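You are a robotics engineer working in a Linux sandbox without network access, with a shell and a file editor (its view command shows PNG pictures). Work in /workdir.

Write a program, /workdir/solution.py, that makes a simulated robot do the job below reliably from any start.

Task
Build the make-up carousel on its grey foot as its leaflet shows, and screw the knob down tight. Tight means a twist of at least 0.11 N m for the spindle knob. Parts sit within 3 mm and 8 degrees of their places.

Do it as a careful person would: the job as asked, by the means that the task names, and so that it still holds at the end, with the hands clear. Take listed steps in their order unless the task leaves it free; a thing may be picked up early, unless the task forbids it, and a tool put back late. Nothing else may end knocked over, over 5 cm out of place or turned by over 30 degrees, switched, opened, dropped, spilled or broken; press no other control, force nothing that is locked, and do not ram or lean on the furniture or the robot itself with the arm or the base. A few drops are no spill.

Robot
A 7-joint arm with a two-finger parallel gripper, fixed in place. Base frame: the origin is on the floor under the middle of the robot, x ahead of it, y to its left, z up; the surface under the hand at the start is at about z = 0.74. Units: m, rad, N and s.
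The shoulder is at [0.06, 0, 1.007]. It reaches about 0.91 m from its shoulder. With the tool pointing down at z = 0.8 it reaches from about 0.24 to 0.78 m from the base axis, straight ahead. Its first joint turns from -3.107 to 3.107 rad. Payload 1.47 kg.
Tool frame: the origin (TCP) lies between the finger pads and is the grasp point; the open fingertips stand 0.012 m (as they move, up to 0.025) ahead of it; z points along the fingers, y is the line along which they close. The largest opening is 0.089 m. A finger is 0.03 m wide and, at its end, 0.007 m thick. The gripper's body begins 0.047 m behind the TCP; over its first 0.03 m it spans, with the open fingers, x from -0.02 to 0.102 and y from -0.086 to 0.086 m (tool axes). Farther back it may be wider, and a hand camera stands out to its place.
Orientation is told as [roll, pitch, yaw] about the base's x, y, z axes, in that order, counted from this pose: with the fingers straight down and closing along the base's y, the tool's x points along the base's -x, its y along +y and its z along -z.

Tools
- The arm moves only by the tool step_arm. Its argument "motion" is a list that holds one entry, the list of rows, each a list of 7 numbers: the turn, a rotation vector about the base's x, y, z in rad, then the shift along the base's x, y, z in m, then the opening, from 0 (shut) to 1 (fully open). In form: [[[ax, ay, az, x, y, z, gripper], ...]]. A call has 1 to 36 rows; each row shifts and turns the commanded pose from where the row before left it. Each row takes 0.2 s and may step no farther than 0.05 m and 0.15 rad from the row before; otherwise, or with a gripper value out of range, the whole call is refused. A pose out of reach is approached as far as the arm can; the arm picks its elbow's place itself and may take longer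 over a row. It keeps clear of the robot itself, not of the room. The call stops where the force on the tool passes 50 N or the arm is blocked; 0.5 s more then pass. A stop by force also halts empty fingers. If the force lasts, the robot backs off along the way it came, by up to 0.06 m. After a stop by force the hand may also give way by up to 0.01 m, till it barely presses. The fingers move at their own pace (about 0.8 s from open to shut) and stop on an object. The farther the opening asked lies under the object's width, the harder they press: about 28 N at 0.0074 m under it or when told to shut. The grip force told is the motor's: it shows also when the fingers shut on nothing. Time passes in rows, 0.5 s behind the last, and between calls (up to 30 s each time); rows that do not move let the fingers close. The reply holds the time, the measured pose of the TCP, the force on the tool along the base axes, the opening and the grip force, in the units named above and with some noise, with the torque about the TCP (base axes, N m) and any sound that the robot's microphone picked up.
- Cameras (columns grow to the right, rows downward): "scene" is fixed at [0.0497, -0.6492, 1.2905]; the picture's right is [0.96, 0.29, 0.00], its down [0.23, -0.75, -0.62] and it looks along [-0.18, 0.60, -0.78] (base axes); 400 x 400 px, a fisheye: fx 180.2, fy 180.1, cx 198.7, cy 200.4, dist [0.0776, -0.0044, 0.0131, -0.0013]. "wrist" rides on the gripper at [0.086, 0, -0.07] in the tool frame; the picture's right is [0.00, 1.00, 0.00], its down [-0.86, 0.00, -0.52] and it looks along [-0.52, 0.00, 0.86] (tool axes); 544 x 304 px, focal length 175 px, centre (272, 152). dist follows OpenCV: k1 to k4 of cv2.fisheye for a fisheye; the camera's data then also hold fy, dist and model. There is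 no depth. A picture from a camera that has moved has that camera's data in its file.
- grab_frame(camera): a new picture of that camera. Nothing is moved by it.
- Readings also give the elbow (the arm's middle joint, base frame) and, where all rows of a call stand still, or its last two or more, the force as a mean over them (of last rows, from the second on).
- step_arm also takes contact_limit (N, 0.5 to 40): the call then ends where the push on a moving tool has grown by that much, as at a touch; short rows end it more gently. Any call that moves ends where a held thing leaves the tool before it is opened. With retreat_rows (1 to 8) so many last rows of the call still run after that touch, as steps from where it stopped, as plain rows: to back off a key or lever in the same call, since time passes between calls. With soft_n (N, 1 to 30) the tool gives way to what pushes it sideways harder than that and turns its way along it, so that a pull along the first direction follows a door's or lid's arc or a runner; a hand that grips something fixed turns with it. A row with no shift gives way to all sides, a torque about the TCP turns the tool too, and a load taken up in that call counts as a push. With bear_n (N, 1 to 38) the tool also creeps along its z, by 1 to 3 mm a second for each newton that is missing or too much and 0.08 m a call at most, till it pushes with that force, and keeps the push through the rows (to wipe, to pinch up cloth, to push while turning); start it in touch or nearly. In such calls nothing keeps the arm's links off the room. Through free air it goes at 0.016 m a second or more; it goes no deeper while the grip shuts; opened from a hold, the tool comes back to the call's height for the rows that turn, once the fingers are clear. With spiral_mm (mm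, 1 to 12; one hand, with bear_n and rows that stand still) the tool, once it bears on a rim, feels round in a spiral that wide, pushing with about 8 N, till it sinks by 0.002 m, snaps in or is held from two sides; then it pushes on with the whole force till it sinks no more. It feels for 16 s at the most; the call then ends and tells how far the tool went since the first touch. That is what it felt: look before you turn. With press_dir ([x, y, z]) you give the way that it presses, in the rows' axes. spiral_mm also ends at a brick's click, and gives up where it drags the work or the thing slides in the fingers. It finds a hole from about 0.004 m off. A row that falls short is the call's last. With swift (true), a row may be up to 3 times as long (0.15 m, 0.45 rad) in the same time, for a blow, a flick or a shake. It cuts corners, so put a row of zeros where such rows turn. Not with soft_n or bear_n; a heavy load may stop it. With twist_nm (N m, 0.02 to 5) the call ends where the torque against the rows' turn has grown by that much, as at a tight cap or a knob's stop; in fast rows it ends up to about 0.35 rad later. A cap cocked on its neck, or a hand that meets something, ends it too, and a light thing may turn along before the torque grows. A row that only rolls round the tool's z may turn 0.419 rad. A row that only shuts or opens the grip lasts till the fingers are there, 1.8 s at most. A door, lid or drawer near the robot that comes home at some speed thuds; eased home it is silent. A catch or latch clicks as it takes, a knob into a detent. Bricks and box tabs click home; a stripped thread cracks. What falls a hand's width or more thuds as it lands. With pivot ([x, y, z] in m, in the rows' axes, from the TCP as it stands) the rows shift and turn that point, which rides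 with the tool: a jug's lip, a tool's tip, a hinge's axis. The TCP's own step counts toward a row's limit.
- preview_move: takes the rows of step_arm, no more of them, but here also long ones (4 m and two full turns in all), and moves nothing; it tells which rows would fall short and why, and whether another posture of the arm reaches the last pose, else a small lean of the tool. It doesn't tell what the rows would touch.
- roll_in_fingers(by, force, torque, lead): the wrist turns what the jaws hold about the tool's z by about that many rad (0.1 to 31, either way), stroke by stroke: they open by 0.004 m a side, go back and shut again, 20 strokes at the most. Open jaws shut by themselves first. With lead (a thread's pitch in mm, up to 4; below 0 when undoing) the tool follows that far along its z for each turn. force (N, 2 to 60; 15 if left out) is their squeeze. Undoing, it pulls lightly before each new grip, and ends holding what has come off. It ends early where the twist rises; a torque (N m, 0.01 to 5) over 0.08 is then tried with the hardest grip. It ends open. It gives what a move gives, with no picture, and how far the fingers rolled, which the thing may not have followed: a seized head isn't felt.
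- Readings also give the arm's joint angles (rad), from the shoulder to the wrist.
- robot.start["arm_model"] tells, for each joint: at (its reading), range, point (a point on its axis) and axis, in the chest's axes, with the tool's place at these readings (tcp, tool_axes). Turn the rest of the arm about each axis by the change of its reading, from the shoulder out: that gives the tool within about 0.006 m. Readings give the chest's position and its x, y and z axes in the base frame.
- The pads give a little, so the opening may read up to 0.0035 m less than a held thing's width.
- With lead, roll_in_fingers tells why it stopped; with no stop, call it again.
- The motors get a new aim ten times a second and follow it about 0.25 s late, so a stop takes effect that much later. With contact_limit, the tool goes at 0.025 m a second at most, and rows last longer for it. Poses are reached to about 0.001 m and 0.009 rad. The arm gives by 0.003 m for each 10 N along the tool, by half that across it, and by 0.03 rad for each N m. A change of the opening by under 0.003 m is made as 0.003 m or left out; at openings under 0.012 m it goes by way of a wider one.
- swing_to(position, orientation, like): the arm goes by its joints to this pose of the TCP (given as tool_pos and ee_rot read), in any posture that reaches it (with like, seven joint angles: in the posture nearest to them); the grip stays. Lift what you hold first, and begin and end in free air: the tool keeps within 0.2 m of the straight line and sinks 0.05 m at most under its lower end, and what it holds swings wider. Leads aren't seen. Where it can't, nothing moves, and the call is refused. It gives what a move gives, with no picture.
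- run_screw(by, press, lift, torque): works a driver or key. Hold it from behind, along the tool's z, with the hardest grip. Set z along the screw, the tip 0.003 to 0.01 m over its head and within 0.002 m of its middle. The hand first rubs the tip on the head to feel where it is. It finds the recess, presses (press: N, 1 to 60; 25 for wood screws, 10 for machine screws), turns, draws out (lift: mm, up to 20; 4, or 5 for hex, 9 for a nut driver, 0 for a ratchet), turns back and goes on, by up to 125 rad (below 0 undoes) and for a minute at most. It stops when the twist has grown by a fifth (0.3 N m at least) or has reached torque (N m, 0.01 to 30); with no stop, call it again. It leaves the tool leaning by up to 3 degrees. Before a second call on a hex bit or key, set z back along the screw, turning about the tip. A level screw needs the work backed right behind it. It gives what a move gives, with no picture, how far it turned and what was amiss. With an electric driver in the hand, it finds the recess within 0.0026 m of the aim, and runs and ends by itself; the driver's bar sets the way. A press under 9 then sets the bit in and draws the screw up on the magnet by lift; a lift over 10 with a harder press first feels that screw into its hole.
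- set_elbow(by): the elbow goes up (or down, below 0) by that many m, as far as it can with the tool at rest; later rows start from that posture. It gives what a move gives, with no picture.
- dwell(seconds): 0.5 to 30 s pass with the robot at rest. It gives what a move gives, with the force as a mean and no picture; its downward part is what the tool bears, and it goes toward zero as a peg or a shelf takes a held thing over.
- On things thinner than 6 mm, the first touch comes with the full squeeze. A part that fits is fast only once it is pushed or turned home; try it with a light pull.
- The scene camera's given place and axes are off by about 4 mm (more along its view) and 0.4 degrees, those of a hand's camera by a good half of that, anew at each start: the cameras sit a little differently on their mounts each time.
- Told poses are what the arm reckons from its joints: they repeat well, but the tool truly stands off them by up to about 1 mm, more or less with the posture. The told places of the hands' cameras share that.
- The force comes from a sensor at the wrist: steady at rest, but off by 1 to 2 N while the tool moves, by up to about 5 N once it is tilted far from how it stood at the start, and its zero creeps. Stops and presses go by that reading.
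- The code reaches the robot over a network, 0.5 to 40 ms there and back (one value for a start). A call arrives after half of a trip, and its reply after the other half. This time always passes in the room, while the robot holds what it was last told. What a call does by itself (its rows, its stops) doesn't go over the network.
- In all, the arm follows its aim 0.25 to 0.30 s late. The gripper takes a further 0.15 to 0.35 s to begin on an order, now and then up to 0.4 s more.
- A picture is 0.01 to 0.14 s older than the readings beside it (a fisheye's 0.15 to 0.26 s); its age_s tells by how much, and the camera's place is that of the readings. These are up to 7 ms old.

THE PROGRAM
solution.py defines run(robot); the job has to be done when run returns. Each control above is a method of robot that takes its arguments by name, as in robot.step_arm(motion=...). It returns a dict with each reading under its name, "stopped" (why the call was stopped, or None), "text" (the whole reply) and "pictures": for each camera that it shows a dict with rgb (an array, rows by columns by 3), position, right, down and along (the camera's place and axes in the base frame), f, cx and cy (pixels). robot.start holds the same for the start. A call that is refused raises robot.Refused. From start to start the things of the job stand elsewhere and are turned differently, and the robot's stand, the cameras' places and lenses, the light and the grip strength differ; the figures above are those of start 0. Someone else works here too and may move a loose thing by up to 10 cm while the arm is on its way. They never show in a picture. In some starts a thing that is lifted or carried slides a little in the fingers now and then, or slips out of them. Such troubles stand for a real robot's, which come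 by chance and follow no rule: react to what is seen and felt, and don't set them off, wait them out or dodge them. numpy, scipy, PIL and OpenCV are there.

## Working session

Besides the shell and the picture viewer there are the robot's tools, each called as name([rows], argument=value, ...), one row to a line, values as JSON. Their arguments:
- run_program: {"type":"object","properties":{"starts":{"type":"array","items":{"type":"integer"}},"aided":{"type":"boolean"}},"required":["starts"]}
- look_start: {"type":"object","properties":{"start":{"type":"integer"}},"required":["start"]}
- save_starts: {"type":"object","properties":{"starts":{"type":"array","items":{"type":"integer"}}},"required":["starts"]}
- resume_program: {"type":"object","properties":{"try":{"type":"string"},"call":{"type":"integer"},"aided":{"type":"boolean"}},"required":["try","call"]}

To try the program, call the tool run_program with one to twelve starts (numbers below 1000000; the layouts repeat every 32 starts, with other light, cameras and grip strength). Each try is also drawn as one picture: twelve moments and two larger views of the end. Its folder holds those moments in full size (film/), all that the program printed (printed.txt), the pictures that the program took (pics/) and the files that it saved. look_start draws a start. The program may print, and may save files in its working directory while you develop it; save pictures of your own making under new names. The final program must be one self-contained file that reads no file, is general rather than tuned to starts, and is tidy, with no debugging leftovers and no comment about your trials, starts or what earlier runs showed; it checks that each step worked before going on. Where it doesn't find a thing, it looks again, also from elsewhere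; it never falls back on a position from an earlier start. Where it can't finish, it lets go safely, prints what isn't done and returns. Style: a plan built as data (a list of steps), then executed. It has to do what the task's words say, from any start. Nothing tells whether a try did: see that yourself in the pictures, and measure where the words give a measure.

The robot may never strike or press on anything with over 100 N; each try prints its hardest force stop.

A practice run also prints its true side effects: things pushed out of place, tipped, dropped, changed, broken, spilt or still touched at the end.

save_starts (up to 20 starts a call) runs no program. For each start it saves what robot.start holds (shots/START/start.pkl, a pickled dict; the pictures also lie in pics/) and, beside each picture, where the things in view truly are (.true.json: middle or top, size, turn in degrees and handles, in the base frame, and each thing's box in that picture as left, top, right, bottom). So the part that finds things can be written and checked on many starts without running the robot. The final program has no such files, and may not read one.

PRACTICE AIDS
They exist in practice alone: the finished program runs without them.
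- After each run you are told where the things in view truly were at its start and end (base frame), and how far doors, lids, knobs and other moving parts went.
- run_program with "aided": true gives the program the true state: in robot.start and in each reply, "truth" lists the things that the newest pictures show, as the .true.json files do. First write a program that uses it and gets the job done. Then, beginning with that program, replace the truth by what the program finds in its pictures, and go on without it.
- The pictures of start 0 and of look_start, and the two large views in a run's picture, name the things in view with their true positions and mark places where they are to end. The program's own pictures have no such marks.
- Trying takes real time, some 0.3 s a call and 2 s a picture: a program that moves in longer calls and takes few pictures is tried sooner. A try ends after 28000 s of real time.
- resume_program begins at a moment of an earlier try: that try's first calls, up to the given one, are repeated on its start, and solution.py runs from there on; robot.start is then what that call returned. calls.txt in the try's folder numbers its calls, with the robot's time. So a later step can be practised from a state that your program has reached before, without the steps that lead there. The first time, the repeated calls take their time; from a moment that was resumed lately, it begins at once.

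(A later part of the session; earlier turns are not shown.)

```bash
cd /workdir && cat src/a_base.py src/b_arm.py
```

```text
from contextlib import suppress
from dataclasses import dataclass
from functools import lru_cache, partial
from itertools import islice
from typing import Callable, NamedTuple

import cv2
import numpy as np
from scipy import ndimage
from scipy.spatial.transform import Rotation

# Lengths are in millimetres and angles in radians, except in the calls to the robot.
TABLE = 740.0
SHOULDER = np.array([60.0, 0.0, 1007.0])
UP = np.array([0.0, 0.0, 1.0])
FINGERS_DOWN = np.diag([-1.0, 1.0, -1.0])
FULL_OPENING = 89.0


class Trouble(Exception):
    """A step did not go as planned."""


def wrap(angle, period=2 * np.pi):
    return (angle + period / 2) % period - period / 2


def unit(vector):
    return vector / np.linalg.norm(vector, axis=-1, keepdims=True)


def turn(vector):
    return Rotation.from_rotvec(vector).as_matrix()


def turn_vector(matrix):
    return Rotation.from_matrix(matrix).as_rotvec()


def spin(angle):
    c, s = np.cos(angle), np.sin(angle)
    return np.array([[c, -s, 0.0], [s, c, 0.0], [0.0, 0.0, 1.0]])


def toward(angle):
    return np.array([np.cos(angle), np.sin(angle), 0.0])


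def bearing(vector):
    return float(np.arctan2(vector[1], vector[0]))


def apart(a, b):
    """Distance between two points, seen from above."""
    return float(np.hypot(a[0] - b[0], a[1] - b[1]))


def azimuth(point):
    return bearing(np.asarray(point)[:2] - SHOULDER[:2])


def swing_between(a, b):
    """The rotation vector that takes the direction a onto b by the shortest way."""
    axis = np.cross(a, b)
    size = np.linalg.norm(axis)
    return axis * (np.arctan2(size, a @ b) / size if size > 1e-9 else 0.0)


class Pose:
    """A place p and axes R; poses are chained with @ and applied to points by calling them."""

    def __init__(self, p=(0, 0, 0), R=None):
        self.p = np.array(p, float)
        self.R = np.eye(3) if R is None else np.array(R, float)

    def __matmul__(self, other):
        return Pose(self.p + self.R @ other.p, self.R @ other.R)

    def __call__(self, points):
        return np.asarray(points, float) @ self.R.T + self.p

    def inverse(self):
        return Pose(-self.R.T @ self.p, self.R.T)

    def shifted(self, by):
        return Pose(self.p + by, self.R)

    def raised(self, by):
        return self.shifted(by * UP)

    def between(self, other, share):
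        return Pose(self.p + share * (other.p - self.p), turn(share * turn_vector(other.R @ self.R.T)) @ self.R)

    def at_height(self, z):
        return Pose([self.p[0], self.p[1], z], self.R)

    @property
    def yaw(self):
        return bearing(self.R[:, 0])

    @property
    def tilt(self):
        return float(np.arccos(np.clip(self.R[2, 2], -1, 1)))


def standing(place, yaw=0.0, z=TABLE):
    return Pose([place[0], place[1], z], spin(yaw))


def hand_axes(heading, pitch=0.0, roll=0.0):
    """Tool axes with the camera looking along heading; pitch swings the fingertips that way."""
    return spin(heading) @ turn([0, -pitch, 0]) @ turn([roll, 0, 0]) @ FINGERS_DOWN


def heading_and_lean(R):
    lean = swing_between(-UP, R[:, 2])
    return bearing(-(turn(-lean) @ R)[:, 0]), lean


def tool_pose(reply):
    return Pose(1000 * np.array(reply["tool_pos"]), Rotation.from_euler("xyz", reply["ee_rot"]).as_matrix() @ FINGERS_DOWN)


# ---------------------------------------------------------------- the arm

ROW_SHIFT, ROW_TURN, MOST_ROWS = 45.0, 0.14, 36
UPPER_ARM, FOREARM, FOREARM_KINK, WRIST_OFFSET, HAND_LENGTH = 297.7, 351.2, 0.222, 76.0, 247.0
ARM_REACH, ARM_FOLDED, MOST_FOREARM_ROLL, MOST_HAND_ROLL = 640.0, 100.0, 1.9, 2.95


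class Posture:
    """How the arm stands at a tool pose while its elbow is up."""

    def __init__(self, pose):
        along = pose.R[:, 2]
        back = pose.p - HAND_LENGTH * along
        forearm = toward(azimuth(back))
        for _ in range(3):
            self.wrist = back - WRIST_OFFSET * unit(forearm - (forearm @ along) * along)
            distance, side = np.linalg.norm(self.wrist - SHOULDER), azimuth(self.wrist)
            bend = np.arccos(min(1.0, (FOREARM ** 2 + distance ** 2 - UPPER_ARM ** 2) / (2 * FOREARM * distance)))
            dip = bend + FOREARM_KINK - np.arcsin((self.wrist - SHOULDER)[2] / distance)
            forearm = np.cos(dip) * toward(side) - np.sin(dip) * UP
        across = toward(side + np.pi / 2)
        self.forearm_roll = np.arctan2(along @ across, along @ (-np.sin(dip) * toward(side) - np.cos(dip) * UP))
        self.hand_roll = -bearing(forearm @ pose.R)
        self.spare = min(ARM_REACH - distance, (self.wrist - SHOULDER) @ toward(azimuth(pose.p)) - ARM_FOLDED)

    def allowed(self, spare):
        return self.spare > spare and abs(self.forearm_roll) < MOST_FOREARM_ROLL and abs(self.hand_roll) < MOST_HAND_ROLL


def line(start, goal, stride=ROW_SHIFT):
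    """Poses on the straight way from start to goal, one for each row."""
    angle = np.linalg.norm(turn_vector(goal.R @ start.R.T))
    count = int(max(1, np.ceil(np.linalg.norm(goal.p - start.p) / stride), np.ceil(angle / ROW_TURN)))
    return [start.between(goal, (k + 1) / count) for k in range(count)]


def twist(pose, hand_roll=None):
    """The camera's heading against the arm's, from about 0 to 2 pi; the last joint's range ends at both."""
    by_joint = np.pi - (Posture(pose).hand_roll if hand_roll is None else hand_roll)
    return by_joint + wrap(heading_and_lean(pose.R)[0] - azimuth(pose.p) - by_joint)


def polar(radius, side, z, R):
    return Pose(SHOULDER * [1, 1, 0] + radius * toward(side) + z * UP, R)


def arc(start, goal, first_twist):
    """Poses on a way round the shoulder on which the last joint stays within its range."""
    first, last = [np.r_[apart(pose.p, SHOULDER), azimuth(pose.p), pose.p[2], angle, spin(-azimuth(pose.p)) @ heading_and_lean(pose.R)[1]]
                   for pose, angle in ((start, first_twist), (goal, twist(goal)))]
    poses = [start]
    count = int(1 + max(abs(last - first) / [40, 40 / max(first[0], last[0]), 40, 0.12, 0.12, 0.12, 0.12]))
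    for k in range(count):
        radius, side, z, angle, *lean = first + (k + 1) / count * (last - first)
        poses += line(poses[-1], polar(radius, side, z, turn(spin(side) @ lean) @ hand_axes(side + angle)))
    return poses[1:]


def is_passable(way):
    """Whether the arm can follow the poses without a joint coming to its end."""
    postures = [Posture(pose) for pose in way]
    return (all(posture.spare > -6 and abs(posture.forearm_roll) < MOST_FOREARM_ROLL + 0.2 for posture in postures[1:-1])
            and np.abs(np.diff([posture.hand_roll for posture in postures[2:]])).max(initial=0) < np.pi)


class Arm:
    """Moves the tool and keeps track of its commanded pose (aim) and its measured pose."""

    def __init__(self, robot):
        self.robot, self.lift = robot, 0.0  # lift: how much higher the tool stands than it is told
        self.read(robot.start)
        self.aim, self.jaws = self.pose, FULL_OPENING

    def read(self, reply):
        self.reply = {**reply, "tool_pos": np.add(reply["tool_pos"], self.lift * UP / 1000)}
        self.pose = tool_pose(self.reply)
        self.force = np.array(reply.get("mean force", reply["wrist_force"]))
        self.opening = 1000 * reply["opening"]

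    @property
    def twist(self):
        return twist(self.aim, self.reply["joint angles"][6])

    def rows(self, poses):
        return [[[*map(float, turn_vector(b.R @ a.R.T)), *map(float, (b.p - a.p) / 1000), self.jaws / FULL_OPENING]
                 for a, b in zip([self.aim, *poses], poses)]]

    def follow(self, poses, **options):
        """Goes through the poses, one a row; tells whether the last one was reached."""
        for first in range(0, len(poses), MOST_ROWS):
            part = poses[first:first + MOST_ROWS]
            self.read(self.robot.step_arm(motion=self.rows(part), **options))
            if "on the row's line" in self.reply["text"]:
                way = part[-1].p - self.aim.p
                self.aim = self.aim.between(part[-1], np.clip((self.pose.p - self.aim.p) @ way / max(way @ way, 1e-9), 0, 1))
                return False
            if self.reply["stopped"] or "out of reach" in self.reply["text"]:
                self.aim = self.pose
                return False
            self.aim = part[-1]
        return True

    def swing(self, goal):
        """Goes by the joints to the goal, with the elbow up; tells whether the robot agreed to."""
        posture = Posture(goal)
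        like = [azimuth(posture.wrist), 0.0, 0.0, 1.9, posture.forearm_roll, 1.2, posture.hand_roll]
        place, angles = goal.raised(-self.lift).p / 1000, Rotation.from_matrix(goal.R @ FINGERS_DOWN).as_euler("xyz")
        try:
            self.read(self.robot.swing_to(position=place.tolist(), orientation=angles.tolist(), like=list(map(float, like))))
        except self.robot.Refused:
            return False
        self.aim = self.pose
        return not self.reply["stopped"]

    def straighten(self):
        """Brings the elbow back up where it has drifted aside; for free air only."""
        if abs(self.reply["joint angles"][2]) > 0.45:
            self.swing(self.aim)

    def go(self, poses, slack=0.0):
        """A move through free air, which may fall short by slack; what the arm then reads corrects the aim a little."""
        if not self.follow(poses + poses[-1:] * 2) and (self.reply["stopped"] or np.linalg.norm(self.pose.p - poses[-1].p) > slack):
            raise Trouble(self.reply["stopped"] or "a pose was out of reach")
        self.aim = self.aim.between(self.pose, 0.4)

    def go_straight(self, goal, stride=ROW_SHIFT):
        self.go(line(self.aim, goal, stride))

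    def feel(self, goal, limit, stride=2.0):
        """A slow, straight move that ends at a touch; tells whether the goal was reached."""
        return self.follow(line(self.aim, goal, stride), contact_limit=limit)

    def rest(self):
        self.follow([self.aim] * 3)

    def correct_height(self, by):
        self.lift, self.aim = self.lift + by, self.aim.raised(by)
        self.rest()

    def set_jaws(self, opening):
        self.jaws = float(opening)
        self.rest()
```

```bash
cd /workdir && cat src/c_shapes.py src/d_vision.py
```

```text
# ---------------------------------------------------------------- the shapes of the parts and of the hand

def ring(radius, z, middle=(0, 0)):
    count = int(np.clip(2.2 * radius, 16, 120))
    angles = np.arange(count) * 2 * np.pi / count
    c, s, zero = np.cos(angles), np.sin(angles), np.zeros(count)
    return np.c_[middle[0] + radius * c, middle[1] + radius * s, zero + z, -s, c, zero]


def stroke(a, b):
    a, b = np.array(a, float), np.array(b, float)
    length = np.linalg.norm(b - a)
    steps = np.linspace(1.5, length - 1.5, int(max(3, length / 2.5)))[:, None]
    return np.c_[a + steps * unit(b - a), np.tile(unit(b - a), (len(steps), 1))]


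def repeated(count, edges, first=0.0):
    spins = [spin(first + k * 2 * np.pi / count) for k in range(count)]
    return [np.c_[edge[:, :3] @ R.T, edge[:, 3:] @ R.T] for R in spins for edge in edges]


def tube(points, inner, outer, low, high):
    radius = np.hypot(points[..., 0], points[..., 1])
    return (radius >= inner) & (radius < outer) & (points[..., 2] > low) & (points[..., 2] < high)


def folded(points, count, first=0.0):
    """Points turned into the sector about +x of a shape with count equal sectors."""
    angle = wrap(np.arctan2(points[..., 1], points[..., 0]) - first, 2 * np.pi / count)
    radius = np.hypot(points[..., 0], points[..., 1])
    return np.stack([radius * np.cos(angle), radius * np.sin(angle), points[..., 2]], -1)


DIRECTIONS = np.array([np.cos(rise) * toward(side) + np.sin(rise) * UP for rise in (-1.5, -0.6, -0.05, 0.05, 0.6, 1.5) for side in 0.1 + np.arange(20) * np.pi / 10])


class Shape:
    """A part's solid, its sharp edges (point and tangent) and its round walls (radius, low, high)."""

    def __init__(self, name, material, radius, height, order, solid, edges, walls=()):
        self.name, self.material, self.radius, self.height = name, material, radius, height
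        self.order, self.solid, self.walls = order, solid, walls
        self.edges = np.vstack(edges) if edges else np.zeros((0, 6))
        span = np.arange(-radius + 0.5, radius, 2.0)
        lattice = np.stack(np.meshgrid(span, span, np.arange(0.5, height, 2.0)), -1)
        filled = solid(lattice)
        self.cloud = lattice[filled & ~ndimage.binary_erosion(filled)]
        points = np.vstack([self.cloud, self.edges[:, :3]])
        self.corners = points[np.unique((points @ DIRECTIONS.T).argmax(0))]

    def outline(self, eye):
        """All edges that may show from the point eye, in the shape's axes."""
        edges = [self.edges]
        for radius, low, high in self.walls:
            spread = np.arccos(min(1.0, radius / max(np.hypot(eye[0], eye[1]), 1e-6)))
            for side in (bearing(eye) - spread, bearing(eye) + spread):
                edges.append(stroke(radius * toward(side) + low * UP, radius * toward(side) + high * UP))
        return np.vstack(edges)


class Sphere(Shape):
    def outline(self, eye):
        middle = self.radius * UP
        R = turn(swing_between(UP, unit(eye - middle)))
        circle = ring(self.radius, 0.0)
        return np.c_[circle[:, :3] @ R.T + middle, circle[:, 3:] @ R.T]


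@dataclass(eq=False)
class Thing:
    shape: Shape
    pose: Pose

    def carried_by(self, pose):
        return Thing(self.shape, pose @ self.pose)

    @property
    def middle(self):
        return self.pose(self.shape.height / 2 * UP)

    @property
    def points(self):
        return self.pose(self.shape.cloud)

    @property
    def heights(self):
        """The heights of its lowest and its highest point."""
        heights = self.pose(self.shape.corners)[:, 2]
        return heights.min(), heights.max()


def inside(shape, points):
    near = (np.abs(points[..., :2]).max(-1) < shape.radius) & (points[..., 2] > 0) & (points[..., 2] < shape.height)
    near[near] = shape.solid(points[near])
    return near


PLATE, SEAT_TOP, SEAT_CIRCLE, SPINDLE_STEP, SPINDLE_TOP = 9.0, 20.0, 48.0, 134.0, 144.0
DISH_FLOOR, COLUMN_SHOULDER, GROOVE_ROOT, DECK_FLOOR, HOLE_CIRCLE, CUP_STEP = 3.8, 85.2, 9.0, 4.9, 44.0, 20.0
DIVIDER_OUTLINE = np.array([(-35.8, 0), (35.7, 0), (35.7, 32.8), (21.3, 52.1), (4, 59.6), (-35.8, 59.7)], float)

FOOT = Shape(
    "foot", "pale", 70.0, SPINDLE_TOP, 6,
    lambda P: (tube(P, 0, 70, 0, PLATE) | tube(P, 0, 5, 0, SPINDLE_STEP) | tube(P, 0, 4, 0, SPINDLE_TOP)
               | tube(folded(P, 6) - [SEAT_CIRCLE, 0, 0], 9.4, 11.2, 0, SEAT_TOP)),
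    [ring(70.1, PLATE), ring(69.8, 1.8)] + repeated(6, [ring(r, z, (SEAT_CIRCLE, 0)) for r, z in ((9.4, 20.6), (11.2, 19.6))]),
    [(5, PLATE, SPINDLE_STEP), (4, SPINDLE_STEP, SPINDLE_TOP)])
BALL = Sphere("ball", "steel", 8.0, 16.0, 0, lambda P: np.linalg.norm(P - 8 * UP, axis=-1) < 8, [])
DISH = Shape(
    "dish", "green", 85.0, 24.0, 0,
    lambda P: tube(P, 5.3, 85, 0, DISH_FLOOR) | tube(P, 82, 85, 0, 24),
    [ring(85, 23.6), ring(82, 23.6), ring(82.1, DISH_FLOOR), ring(84.6, 1.3), ring(5.2, DISH_FLOOR), ring(5.5, 0.3)])
COLUMN = Shape(
    "column", "pale", 20.0, 91.0, 4,
    lambda P: ((tube(P, 5.3, 20, 0, COLUMN_SHOULDER) & ((np.abs(P[..., :2]).min(-1) > 2.2) | tube(P, 0, GROOVE_ROOT, 0, 91)))
               | (tube(P, 5.3, 20, 0, 91) & (np.abs(P[..., :2]).max(-1) < 8.5))),
    [edge[np.abs(edge[:, :2]).min(1) > 3.5] for edge in (ring(20, COLUMN_SHOULDER), ring(20, 0))] + [ring(5.3, 91)]
    + repeated(4, [stroke((8.5, -8.5, 91), (8.5, 8.5, 91))]
               + [stroke((GROOVE_ROOT, y, COLUMN_SHOULDER), (20, y, COLUMN_SHOULDER)) for y in (-2.2, 2.2)]
               + [stroke((19.9, y, 0), (19.9, y, COLUMN_SHOULDER)) for y in (-2.2, 2.2)]),
    [(20, 0, COLUMN_SHOULDER)])
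DIVIDER = Shape(
    "divider", "pale", 36.0, 60.0, 1,
    lambda P: ((np.abs(P[..., 0]) < 36) & (np.abs(P[..., 1]) < 2) & (P[..., 2] > 0)
               & (P[..., 2] < np.interp(P[..., 0], *DIVIDER_OUTLINE[:1:-1].T))),
    [stroke((a[0], y, a[1]), (b[0], y, b[1])) for a, b in zip(DIVIDER_OUTLINE, np.roll(DIVIDER_OUTLINE, -1, 0)) for y in (-2, 2)]
    + [stroke((x, -2.5, z), (x, 2.5, z)) for x, z in DIVIDER_OUTLINE])
DECK = Shape(
    "deck", "green", 70.0, 16.0, 4,
    lambda P: (tube(P, 66.3, 69.5, 0, 16)
               | (tube(P, 0, 69.5, 0, DECK_FLOOR) & (np.abs(P[..., :2]).max(-1) > 8.8)
                  & ~tube(folded(P, 4, np.pi / 4) - [HOLE_CIRCLE, 0, 0], 0, 17, 0, 16))),
    [ring(69.5, 15.7), ring(66.3, 15.9), ring(66.4, DECK_FLOOR), ring(69.3, 0.3)]
    + repeated(4, [ring(16.85, z, (HOLE_CIRCLE, 0)) for z in (0.3, DECK_FLOOR)], np.pi / 4)
    + repeated(4, [stroke((8.8, -8.8, z), (8.8, 8.8, z)) for z in (0, DECK_FLOOR)]))
COLLAR = Shape(
    "collar", "black", 13.7, 10.0, 0, lambda P: tube(P, 5.9, 13.7, 0, 9.6),
    [ring(13.7, 9.6), ring(13.6, 0.2), ring(6, 9.8)], [(13.7, 0, 9.6)])
KNOB = Shape(
    "knob", "brass", 15.0, 27.0, 0,
    lambda P: tube(P, 0, 8, 0, 10) | tube(P, 0, np.minimum(14.8, 39 - P[..., 2]), 10, 27),
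    [ring(12, 26.9), ring(14.8, 23.7), ring(14.6, 10.7), ring(8.4, 0)], [(14.8, 10, 24), (8, 0, 10)])
CUP = Shape(
    "cup", "pink", 19.2, 45.0, 0,
    lambda P: tube(P, 13 * (P[..., 2] > 3), 14.5 + 0.09 * P[..., 2], 0, CUP_STEP + 2) | tube(P, 16.5, 19.1, CUP_STEP, 44.7),
    [ring(19.2, 44.5), ring(16.6, 44.8), ring(19.1, CUP_STEP), ring(14.5, 0.5)], [(19.1, CUP_STEP, 45)])
FINGERS = Shape(  # wide open, counted from 20 mm behind the TCP
    "fingers", "black", 60.0, 32.0, 0,
    lambda P: (np.abs(P[..., 0] - 0.6) < 14.4) & (np.abs(np.abs(P[..., 1]) - 48.2) < 3.8) & (P[..., 2] < 30.9),
    [stroke(np.multiply(a, (1, side, 1)), np.multiply(b, (1, side, 1))) for side in (-1, 1) for a, b in (
        ((15, 45.5, 31), (15, 52, 31)), ((11, 44.4, 30.7), (-12, 44.4, 30.7)), ((-13.8, 44.4, 30), (-13.8, 44.4, 10)), ((15, 52, 30), (15, 52, 14)))])


def fingertip(opening):
    """How far the fingertips stand ahead of the TCP; they swing on links 55 mm long."""
    return np.sqrt(55.0 ** 2 - (opening / 2 - 9) ** 2) - 30.0


def hand_blocks(opening):
    """The hand as blocks in the tool's axes, each between two rectangles (x0, x1, y0, y1, z)."""
    pad, tip = opening / 2, fingertip(opening)
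    knuckle = 58 + 0.32 * opening
    finger = [(-15, 15, pad, pad + 7, tip), (-15, 15, pad, pad + 9, tip - 28), (-16, 16, pad + 1, pad + 16, tip - 42),
              (-18, 18, pad + 2, pad + 33, tip - 56), (-18, 18, pad, knuckle, tip - 65), (-20, 20, 10, knuckle, -80)]
    mirrored = [(x0, x1, -y1, -y0, z) for x0, x1, y0, y1, z in finger]
    body = [(-20, 20, -30, 30, -46), (-28, 28, -56, 56, -76), (-28, 28, -56, 56, -102), (-42, 42, -52, 52, -112), (-48, 48, -48, 48, -290)]
    plug = [(-58, -20, -22, 22, -78), (-58, -20, -22, 22, -130)]
    camera = [(84, 102, -22, 22, -62), (68, 110, -22, 22, -76), (68, 110, -22, 22, -104), (30, 110, -22, 22, -112), (30, 110, -22, 22, -130)]
    return [pair for chain in (finger, mirrored, body, plug, camera) for pair in zip(chain, chain[1:])]


def block_points(block, spacing):
    """Points on the faces of a block; its corners alone where the spacing is wide."""
    a, b = np.array(block, float)
    sizes = np.array([max(a[1] - a[0], b[1] - b[0]), max(a[3] - a[2], b[3] - b[2]), abs(a[4] - b[4])])
    steps = np.stack(np.meshgrid(*[np.linspace(0, 1, int(np.ceil(size / spacing)) + 1) for size in sizes]), -1).reshape(-1, 3)
    u, v, w = steps[((steps == 0) | (steps == 1)).any(1)].T
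    x0, x1, y0, y1, z = (a + w[:, None] * (b - a)).T
    return np.c_[x0 + u * (x1 - x0), y0 + v * (y1 - y0), z]


# ---------------------------------------------------------------- pictures, and fitting shapes to their edges

def camera_pose(picture):
    axes = np.c_[picture["right"], picture["down"], picture["along"]]
    return Pose(1000 * np.array(picture["position"]), Rotation.from_matrix(axes).as_matrix())


def tones(rgb):
    """Red and blue against green, and brightness, as logarithms: shade changes the last alone."""
    red, green, blue = np.moveaxis(np.log(np.asarray(rgb, np.float32) + 8), -1, 0)
    return np.stack([red - green, blue - green, green], -1)


def step(value, low, high):
    return np.clip((value - low) / (high - low), 0, 1)


def disc(radius):
    return cv2.getStructuringElement(cv2.MORPH_ELLIPSE, (2 * radius + 1,) * 2)


class Colour:
    """The tones of a picture's pixels against those of the table, and tests for the materials on it."""

    def __init__(self, rgb, wood):
        smooth = cv2.GaussianBlur(rgb.astype(np.float32), (0, 0), 0.8)
        self.red, self.blue, self.light = np.moveaxis(tones(smooth) - wood, -1, 0)
        warm = self.red + 0.45 * np.maximum(self.blue, -0.05)
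        self.warm = np.where(smooth[..., 0] > 243, np.maximum(warm, 0), warm)
        self.glare = step(smooth[..., 1], 225, 245) * step(self.light, 0.2, 0.3)
        self.lit = step(self.light, -1.9, -1.5)
        self.neutral = step(-np.abs(self.warm + 0.07), -0.17, -0.12)

    def wood(self):
        return step(-np.abs(self.warm), -0.11, -0.07) * step(-self.blue, -0.17, -0.11) * step(self.blue, -0.33, -0.25) * step(self.light, -1.2, -0.9)

    def brown(self):
        return step(self.warm, 0.0, 0.05) * step(-self.blue, -0.28, -0.2) * step(self.blue, -0.1, -0.02) * step(-self.light, 0.2, 0.4) * self.lit

    def green(self):
        return step(-self.red, 0.33, 0.45) * step(-self.blue, -0.36, -0.28) * self.lit

    def pink(self):
        return step(self.warm, 0.1, 0.2) * step(self.blue, 0.18, 0.28)

    def grey(self):
        return step(self.blue, 0.14, 0.24) * step(-self.blue, -0.52, -0.44) * self.neutral * self.lit

    def white(self):
        return step(self.blue, 0.1, 0.2) * self.neutral * step(self.light, -0.15, 0.12)

    def black(self):
        return step(self.blue + 0.12 * step(-self.light, 0.6, 1.1), 0.04, 0.14) * step(-self.warm, -0.15, -0.08) * step(-self.light, 0.25, 0.55)

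    def brass(self):
        return np.maximum(step(-self.blue, 0.14, 0.3) * self.lit, self.glare)

    def steel(self):
        return 5 * np.clip(0.6 * self.blue - self.red, -0.1, 0.22)

    def greenish(self):
        return step(-self.red - 0.75 * np.maximum(self.blue, 0), 0.08, 0.28)

    def pinkish(self):
        return step(self.warm, 0.12, 0.22) * step(self.blue, 0.0, 0.1)

    def pale(self):
        return step(self.blue, 0.03, 0.13) * step(-self.blue, -0.52, -0.44) * step(self.red + 0.75 * self.blue, -0.4, -0.2) * (1 - self.pinkish())

    def dark(self):
        return np.maximum(self.pale() * step(-self.light, 0.25, 0.55), step(-self.light, 1.1, 1.5))

    def yellowish(self):
        return np.maximum(step(-self.blue, 0.12, 0.26), self.glare)

    def glint(self):
        """Small bright spots; bright lines do not count."""
        ends = [np.round(4 + np.outer((-4, 4), toward(angle)[:2])).astype(int).tolist() for angle in np.arange(8) * np.pi / 8]
        lines = [cv2.morphologyEx(self.light, cv2.MORPH_OPEN, cv2.line(np.zeros((9, 9), np.uint8), *pair, 1)) for pair in ends]
        return step(self.light - np.max(lines, 0), 0.04, 0.4) * step(self.light, -0.6, -0.4) * (1 - self.greenish()) * (1 - self.pinkish())


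# Lenient tests, which a material passes on all its faces, also in shade.
MAY_BE = {"green": Colour.greenish, "pink": Colour.pinkish, "pale": Colour.pale, "black": Colour.dark, "brass": Colour.yellowish, "steel": Colour.pale}


class Camera:
    """What is learnt about the hand's camera: its true seat on the mount and the table's colour in it."""

    def __init__(self, reply):
        self.mount = tool_pose(reply).inverse() @ camera_pose(reply["pictures"]["wrist"])
        self.seat = Pose()
        self.wood_samples = []
        self.wood = np.array([0.2, -0.33, 5.1], np.float32)

    def learn_wood(self, rgb):
        seen = tones(rgb[:170:3, ::3]).reshape(-1, 3)
        red, blue, light = seen.T
        self.wood_samples.append(seen[(red > 0) & (red < 0.36) & (blue < -0.15) & (blue > -0.55) & (light > 4.7)])
        samples = np.vstack(self.wood_samples)
        if len(samples) > 300:
            self.wood = np.median(samples, 0)


class View:
    """One picture of the hand's camera."""

    def __init__(self, reply, camera):
        picture = reply["pictures"]["wrist"]
        self.camera, self.opening, self.rgb = camera, 1000 * reply["opening"], np.asarray(picture["rgb"])
        self.focal, self.centre = picture["f"], np.array([picture["cx"], picture["cy"]]) - 0.5
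        self.tool = Pose(tool_pose(reply).p, camera_pose(picture).R @ camera.mount.R.T)
        smooth = cv2.GaussianBlur(self.rgb.astype(np.float32), (0, 0), 0.6)
        self.signal = smooth @ np.float32([[0.3, 1.2, 0], [0.5, -1.2, -1.2], [0.2, 0, 1.2]]) / float(np.exp(camera.wood[2]))
        self.clear, self.images = self.past_the_hand(), {}

    @property
    def pose(self):
        return self.tool @ self.camera.mount @ self.camera.seat

    def past_the_hand(self):
        mask = np.zeros(self.rgb.shape[:2], np.uint8)
        for block in hand_blocks(self.opening)[:10]:
            corners = self.project(self.tool(block_points(block, 1e3)))[0]
            cv2.fillConvexPoly(mask, cv2.convexHull(np.round(corners).astype(np.int32)), 1)
        mask[int(0.9 * len(mask)):] = 1
        return 1 - cv2.dilate(mask, np.ones((3, 3), np.uint8), borderType=cv2.BORDER_CONSTANT, borderValue=1)

    def project(self, points):
        local = self.pose.inverse()(points)
        depth = np.maximum(local[..., 2], 1.0)
        return local[..., :2] / depth[..., None] * self.focal + self.centre, depth

    def rays(self, pixels):
        return unit(np.c_[(pixels - self.centre) / self.focal, np.ones(len(pixels))] @ self.pose.R.T)

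    def pick(self, image, pixels, mode=cv2.INTER_LINEAR):
        """The image's values at rows of pixels; zero outside of it."""
        pixels = np.clip(pixels, -9, 9999).astype(np.float32)
        values = cv2.remap(image, pixels.reshape(-1, pixels.shape[-2], 2), None, mode)
        return values.reshape(pixels.shape[:-1] + image.shape[2:])

    def shows(self, pixels):
        return self.pick(self.clear, pixels, cv2.INTER_NEAREST) > 0

    def image(self, test):
        """For each pixel, how well its colour passes the test."""
        if test not in self.images:
            self.images[test] = test(Colour(self.rgb, self.camera.wood)).astype(np.float32)
        return self.images[test]

    def covered_by(self, thing):
        """The pixels at which the thing shows."""
        (pixels, depth), mask = self.project(thing.points), np.zeros(self.clear.shape, np.uint8)
        column, row = np.round(pixels[(pixels >= 0).all(1) & (pixels < np.subtract(mask.shape[::-1], 1)).all(1)]).astype(int).T
        mask[row, column] = 1
        return cv2.dilate(mask, disc(1 + int(1.8 * self.focal / max(depth.mean(), 60)))) > 0

    def share(self, thing, test):
        """How well the colours where the thing should show pass the test; None where it is far off or out of view."""
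        pixels = self.project(thing.points)[0]
        shown = self.shows(pixels)
        if shown.mean() > (0.6 if thing.shape.radius < 50 else 0.3) and np.linalg.norm(thing.middle - self.pose.p) < 450 + thing.shape.radius:
            return float(self.pick(self.image(test), pixels)[shown].mean())


def depths(eye, rays, thing):
    """How far each ray from the eye goes till it meets the thing."""
    shape, back = thing.shape, thing.pose.inverse()
    origin, rays, size = back(eye), rays @ back.R.T, np.hypot(shape.radius, shape.height / 2)
    offset = shape.height / 2 * UP - origin
    middle = rays @ offset
    near = offset @ offset - middle ** 2 < size ** 2
    steps = middle[near, None] + np.arange(-size, size, 1.5)
    hits = inside(shape, origin + steps[..., None] * rays[near, None]) & (steps > 0)
    result = np.full(len(rays), np.inf)
    result[near] = np.where(hits, steps, np.inf).min(1)
    return result


class Trace:
    """The edges of a thing that a view shows, and on which of their sides its material should be seen."""
    SIDE = 1.5  # pixels

    def __init__(self, view, thing, others, most=400):
        self.view, eye = view, view.pose.p
        self.material = view.image(MAY_BE[thing.shape.material])
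        edges = thing.shape.outline(thing.pose.inverse()(eye))
        if thing.shape is not FINGERS:
            edges = edges[view.shows(view.project(thing.pose(edges[:, :3]))[0])][::1 + len(edges) // (2 * most)]
        self.points, self.tangents = thing.pose(edges[:, :3]), edges[:, 3:] @ thing.pose.R.T
        pixels, normals = self.in_picture(Pose())[1:]
        things = [thing] + [other for other in others if other is not thing]
        rays = view.rays(np.vstack([pixels + side * self.SIDE * normals for side in (0, -1, 1)]))
        met = np.array([depths(eye, rays, other) for other in things]).reshape(len(things), 3, -1)
        alike = np.array([other.shape.material == thing.shape.material for other in things])
        keep = met[:, 0].min(0) > np.linalg.norm(self.points - eye, axis=1) - 1.5
        self.sides = (alike[met[:, 1:].argmin(0)] & np.isfinite(met[:, 1:].min(0)))[:, keep]
        self.points, self.tangents = self.points[keep], self.tangents[keep]

    def __len__(self):
        return len(self.points)

    def in_picture(self, move):
        """The points after a move, their pixels and the edges' normals there."""
        points = move(self.points)
        pixels = self.view.project(points)[0]
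        along = unit(self.view.project(points + 0.1 * self.tangents @ move.R.T)[0] - pixels + 1e-12)
        return points, pixels, np.c_[-along[:, 1], along[:, 0]]

    def agreement(self, pixels, normals):
        """How well the material lies on the right sides of edges at these pixels (any number for each point, points last)."""
        seen = [self.view.pick(self.material, pixels + side * self.SIDE * normals) for side in (-1, 1)]
        first, second = [0.2 + 0.8 * np.where(expected, share, 1 - share) for expected, share in zip(self.sides, seen)]
        return first * second

    def merits(self, shifts):
        """For each shift of the thing and each point, how clear an edge is there."""
        view, (points, _, normals) = self.view, self.in_picture(Pose())
        pixels = view.project(points + shifts[:, None])[0]
        change = np.linalg.norm(view.pick(view.signal, pixels + 0.6 * normals) - view.pick(view.signal, pixels - 0.6 * normals), axis=-1)
        return (0.1 + np.sqrt(np.minimum(change, 0.3))) * self.agreement(pixels, normals) * view.shows(pixels)

    def match(self, move, reach):
        """For each point: how far off the picture's edge is (pixels), how clear it is, and how the pixel moves with the point."""
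        view, (points, pixels, normals) = self.view, self.in_picture(move)
        offsets = np.arange(-reach - 1, reach + 1.01, 0.25)
        across = pixels + offsets[:, None, None] * normals
        profile = view.pick(view.signal, across, cv2.INTER_CUBIC)
        contrast = np.linalg.norm(profile[4:] - profile[:-4], axis=-1)
        before, here, after, offsets = contrast[:-2], contrast[1:-1], contrast[2:], offsets[3:-3]
        agreement = self.agreement(across[3:-3], normals)
        merit = (here > before) * (here >= after) * np.sqrt(here) * agreement * np.exp(-(offsets[:, None] / reach) ** 2)
        best = (merit.argmax(0), np.arange(len(points)))
        error = offsets[best[0]] + 0.125 * (before - after)[best] / np.minimum((before - 2 * here + after)[best], -1e-9)
        weight = here[best] ** 2 / (here[best] ** 2 + 0.07 ** 2) * agreement[best] * (merit[best] > 0)
        slope = np.c_[normals * view.focal, -(normals * (pixels - view.centre)).sum(1)] / view.project(points)[1][:, None]
        return points, np.where(weight > 0, error, 0.0), weight, slope @ view.pose.R.T


def traces(views, things, others, most=400):
    every = [Trace(view, thing, [*things, *others], most) for view in views for thing in things]
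    return [trace for trace in every if len(trace)]


def search(views, things, span, turns=(np.zeros(3),), others=(), axes=np.eye(3)):
    """The move (a shift within span along the first two axes, and one of the turns) after which the things' edges show best."""
    pivot = things[0].pose.p
    spacing = max(0.6, 0.7 * min(view.project(pivot[None])[1][0] / view.focal for view in views))
    steps = np.arange(-np.ceil(span / spacing), np.ceil(span / spacing) + 1) * spacing
    shifts = np.array([(x, y, 0) for x in steps for y in steps if np.hypot(x, y) <= span + spacing / 2]) @ axes.T
    best = (-1.0, Pose())
    for vector in turns:
        move = Pose(pivot, turn(vector)) @ Pose(-pivot)
        found = traces(views, [thing.carried_by(move) for thing in things], others, 150)
        merits = sum((trace.merits(shifts).sum(1) for trace in found), np.zeros(len(shifts))) / (5 + sum(map(len, found)))
        if merits.max() > best[0]:
            best = (merits.max(), move.shifted(shifts[merits.argmax()]))
    return best[1]


def height_merits(view, thing, others, lifts):
    """How well the thing's edges show if it is raised by each of the lifts; edges that slide along themselves don't count."""
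    trace = Trace(view, thing, others)
    if not len(trace):
        return np.zeros(len(lifts))
    (_, pixels, normals), raised = trace.in_picture(Pose()), trace.in_picture(Pose(UP))[1]
    weights = step(np.abs(((raised - pixels) * normals).sum(1)), 0.08, 0.4)
    return trace.merits(lifts[:, None] * UP) @ weights / (weights.sum() + 1)


LEVEL = (5, 5, 1e-3, 1e-5, 1e-5, 0.2)
REACHES = (3, 2.5, 2, 1.5, 1.5, 1.2, 1.2)


def fit(views, bodies, slack=LEVEL, others=(), reaches=REACHES, frame=None, camera_slack=None):
    """Moves the bodies (each a list of things) onto their edges in the views.

    slack is the expected error of each pose: a shift and a turn in the axes of frame, about its origin.
    With camera_slack the camera moves on its mount too, and the wide open fingers count as well.
    Gives each body's move and the share of its edges that the pictures confirm.
    """
    camera, moves = views[0].camera, [Pose() for _ in bodies]
    stiffness = 1 / np.r_[np.tile(slack, len(bodies)), camera_slack or (1e-6,) * 6] ** 2
    frames = [frame or Pose(things[0].pose.p) for things in bodies]
    fingers = [Trace(view, Thing(FINGERS, view.tool @ Pose(-20 * UP)), ()) for view in views if camera_slack]
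    moved = np.zeros(len(stiffness))
    for number, reach in enumerate(reaches):
        if number in (0, len(reaches) // 2):
            found = [(k, move.inverse(), trace) for k, move in enumerate(moves)
                     for trace in traces(views, [thing.carried_by(move) for thing in bodies[k]], others)]
        matrix, vector, support = np.diag(stiffness), -stiffness * moved, np.zeros((len(bodies), 2))
        for k, back, trace in found + [(None, None, trace) for trace in fingers]:
            (points, error, weight, slope), eye = trace.match(Pose() if k is None else moves[k] @ back, reach), trace.view.pose
            rows = np.zeros((len(error), len(moved)))
            rows[:, -6:] = -np.c_[slope @ eye.R, np.cross(points - eye.p, slope) @ eye.R]
            if k is not None:
                rows[:, 6 * k:6 * k + 6] = np.c_[slope @ frames[k].R, np.cross(points - frames[k].p, slope) @ frames[k].R]
                support[k] += (weight * (np.abs(error) < 0.8)).sum(), len(error)
            weight = weight / (1 + (3 * error / reach) ** 2) ** 2 / (0.2 if k is None else 0.6) ** 2
            matrix += rows.T @ (rows * weight[:, None])
            vector += rows.T @ (weight * error)
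        change = np.linalg.solve(matrix, vector)
        moved += change
        nudges = [Pose(part[:3], turn(part[3:])) for part in change.reshape(-1, 6)]
        moves = [about @ nudge @ about.inverse() @ move for about, nudge, move in zip(frames, nudges, moves)]
        if camera_slack:
            camera.seat = camera.seat @ nudges[-1]
    return moves, support[:, 0] / np.maximum(support[:, 1], 12)
```

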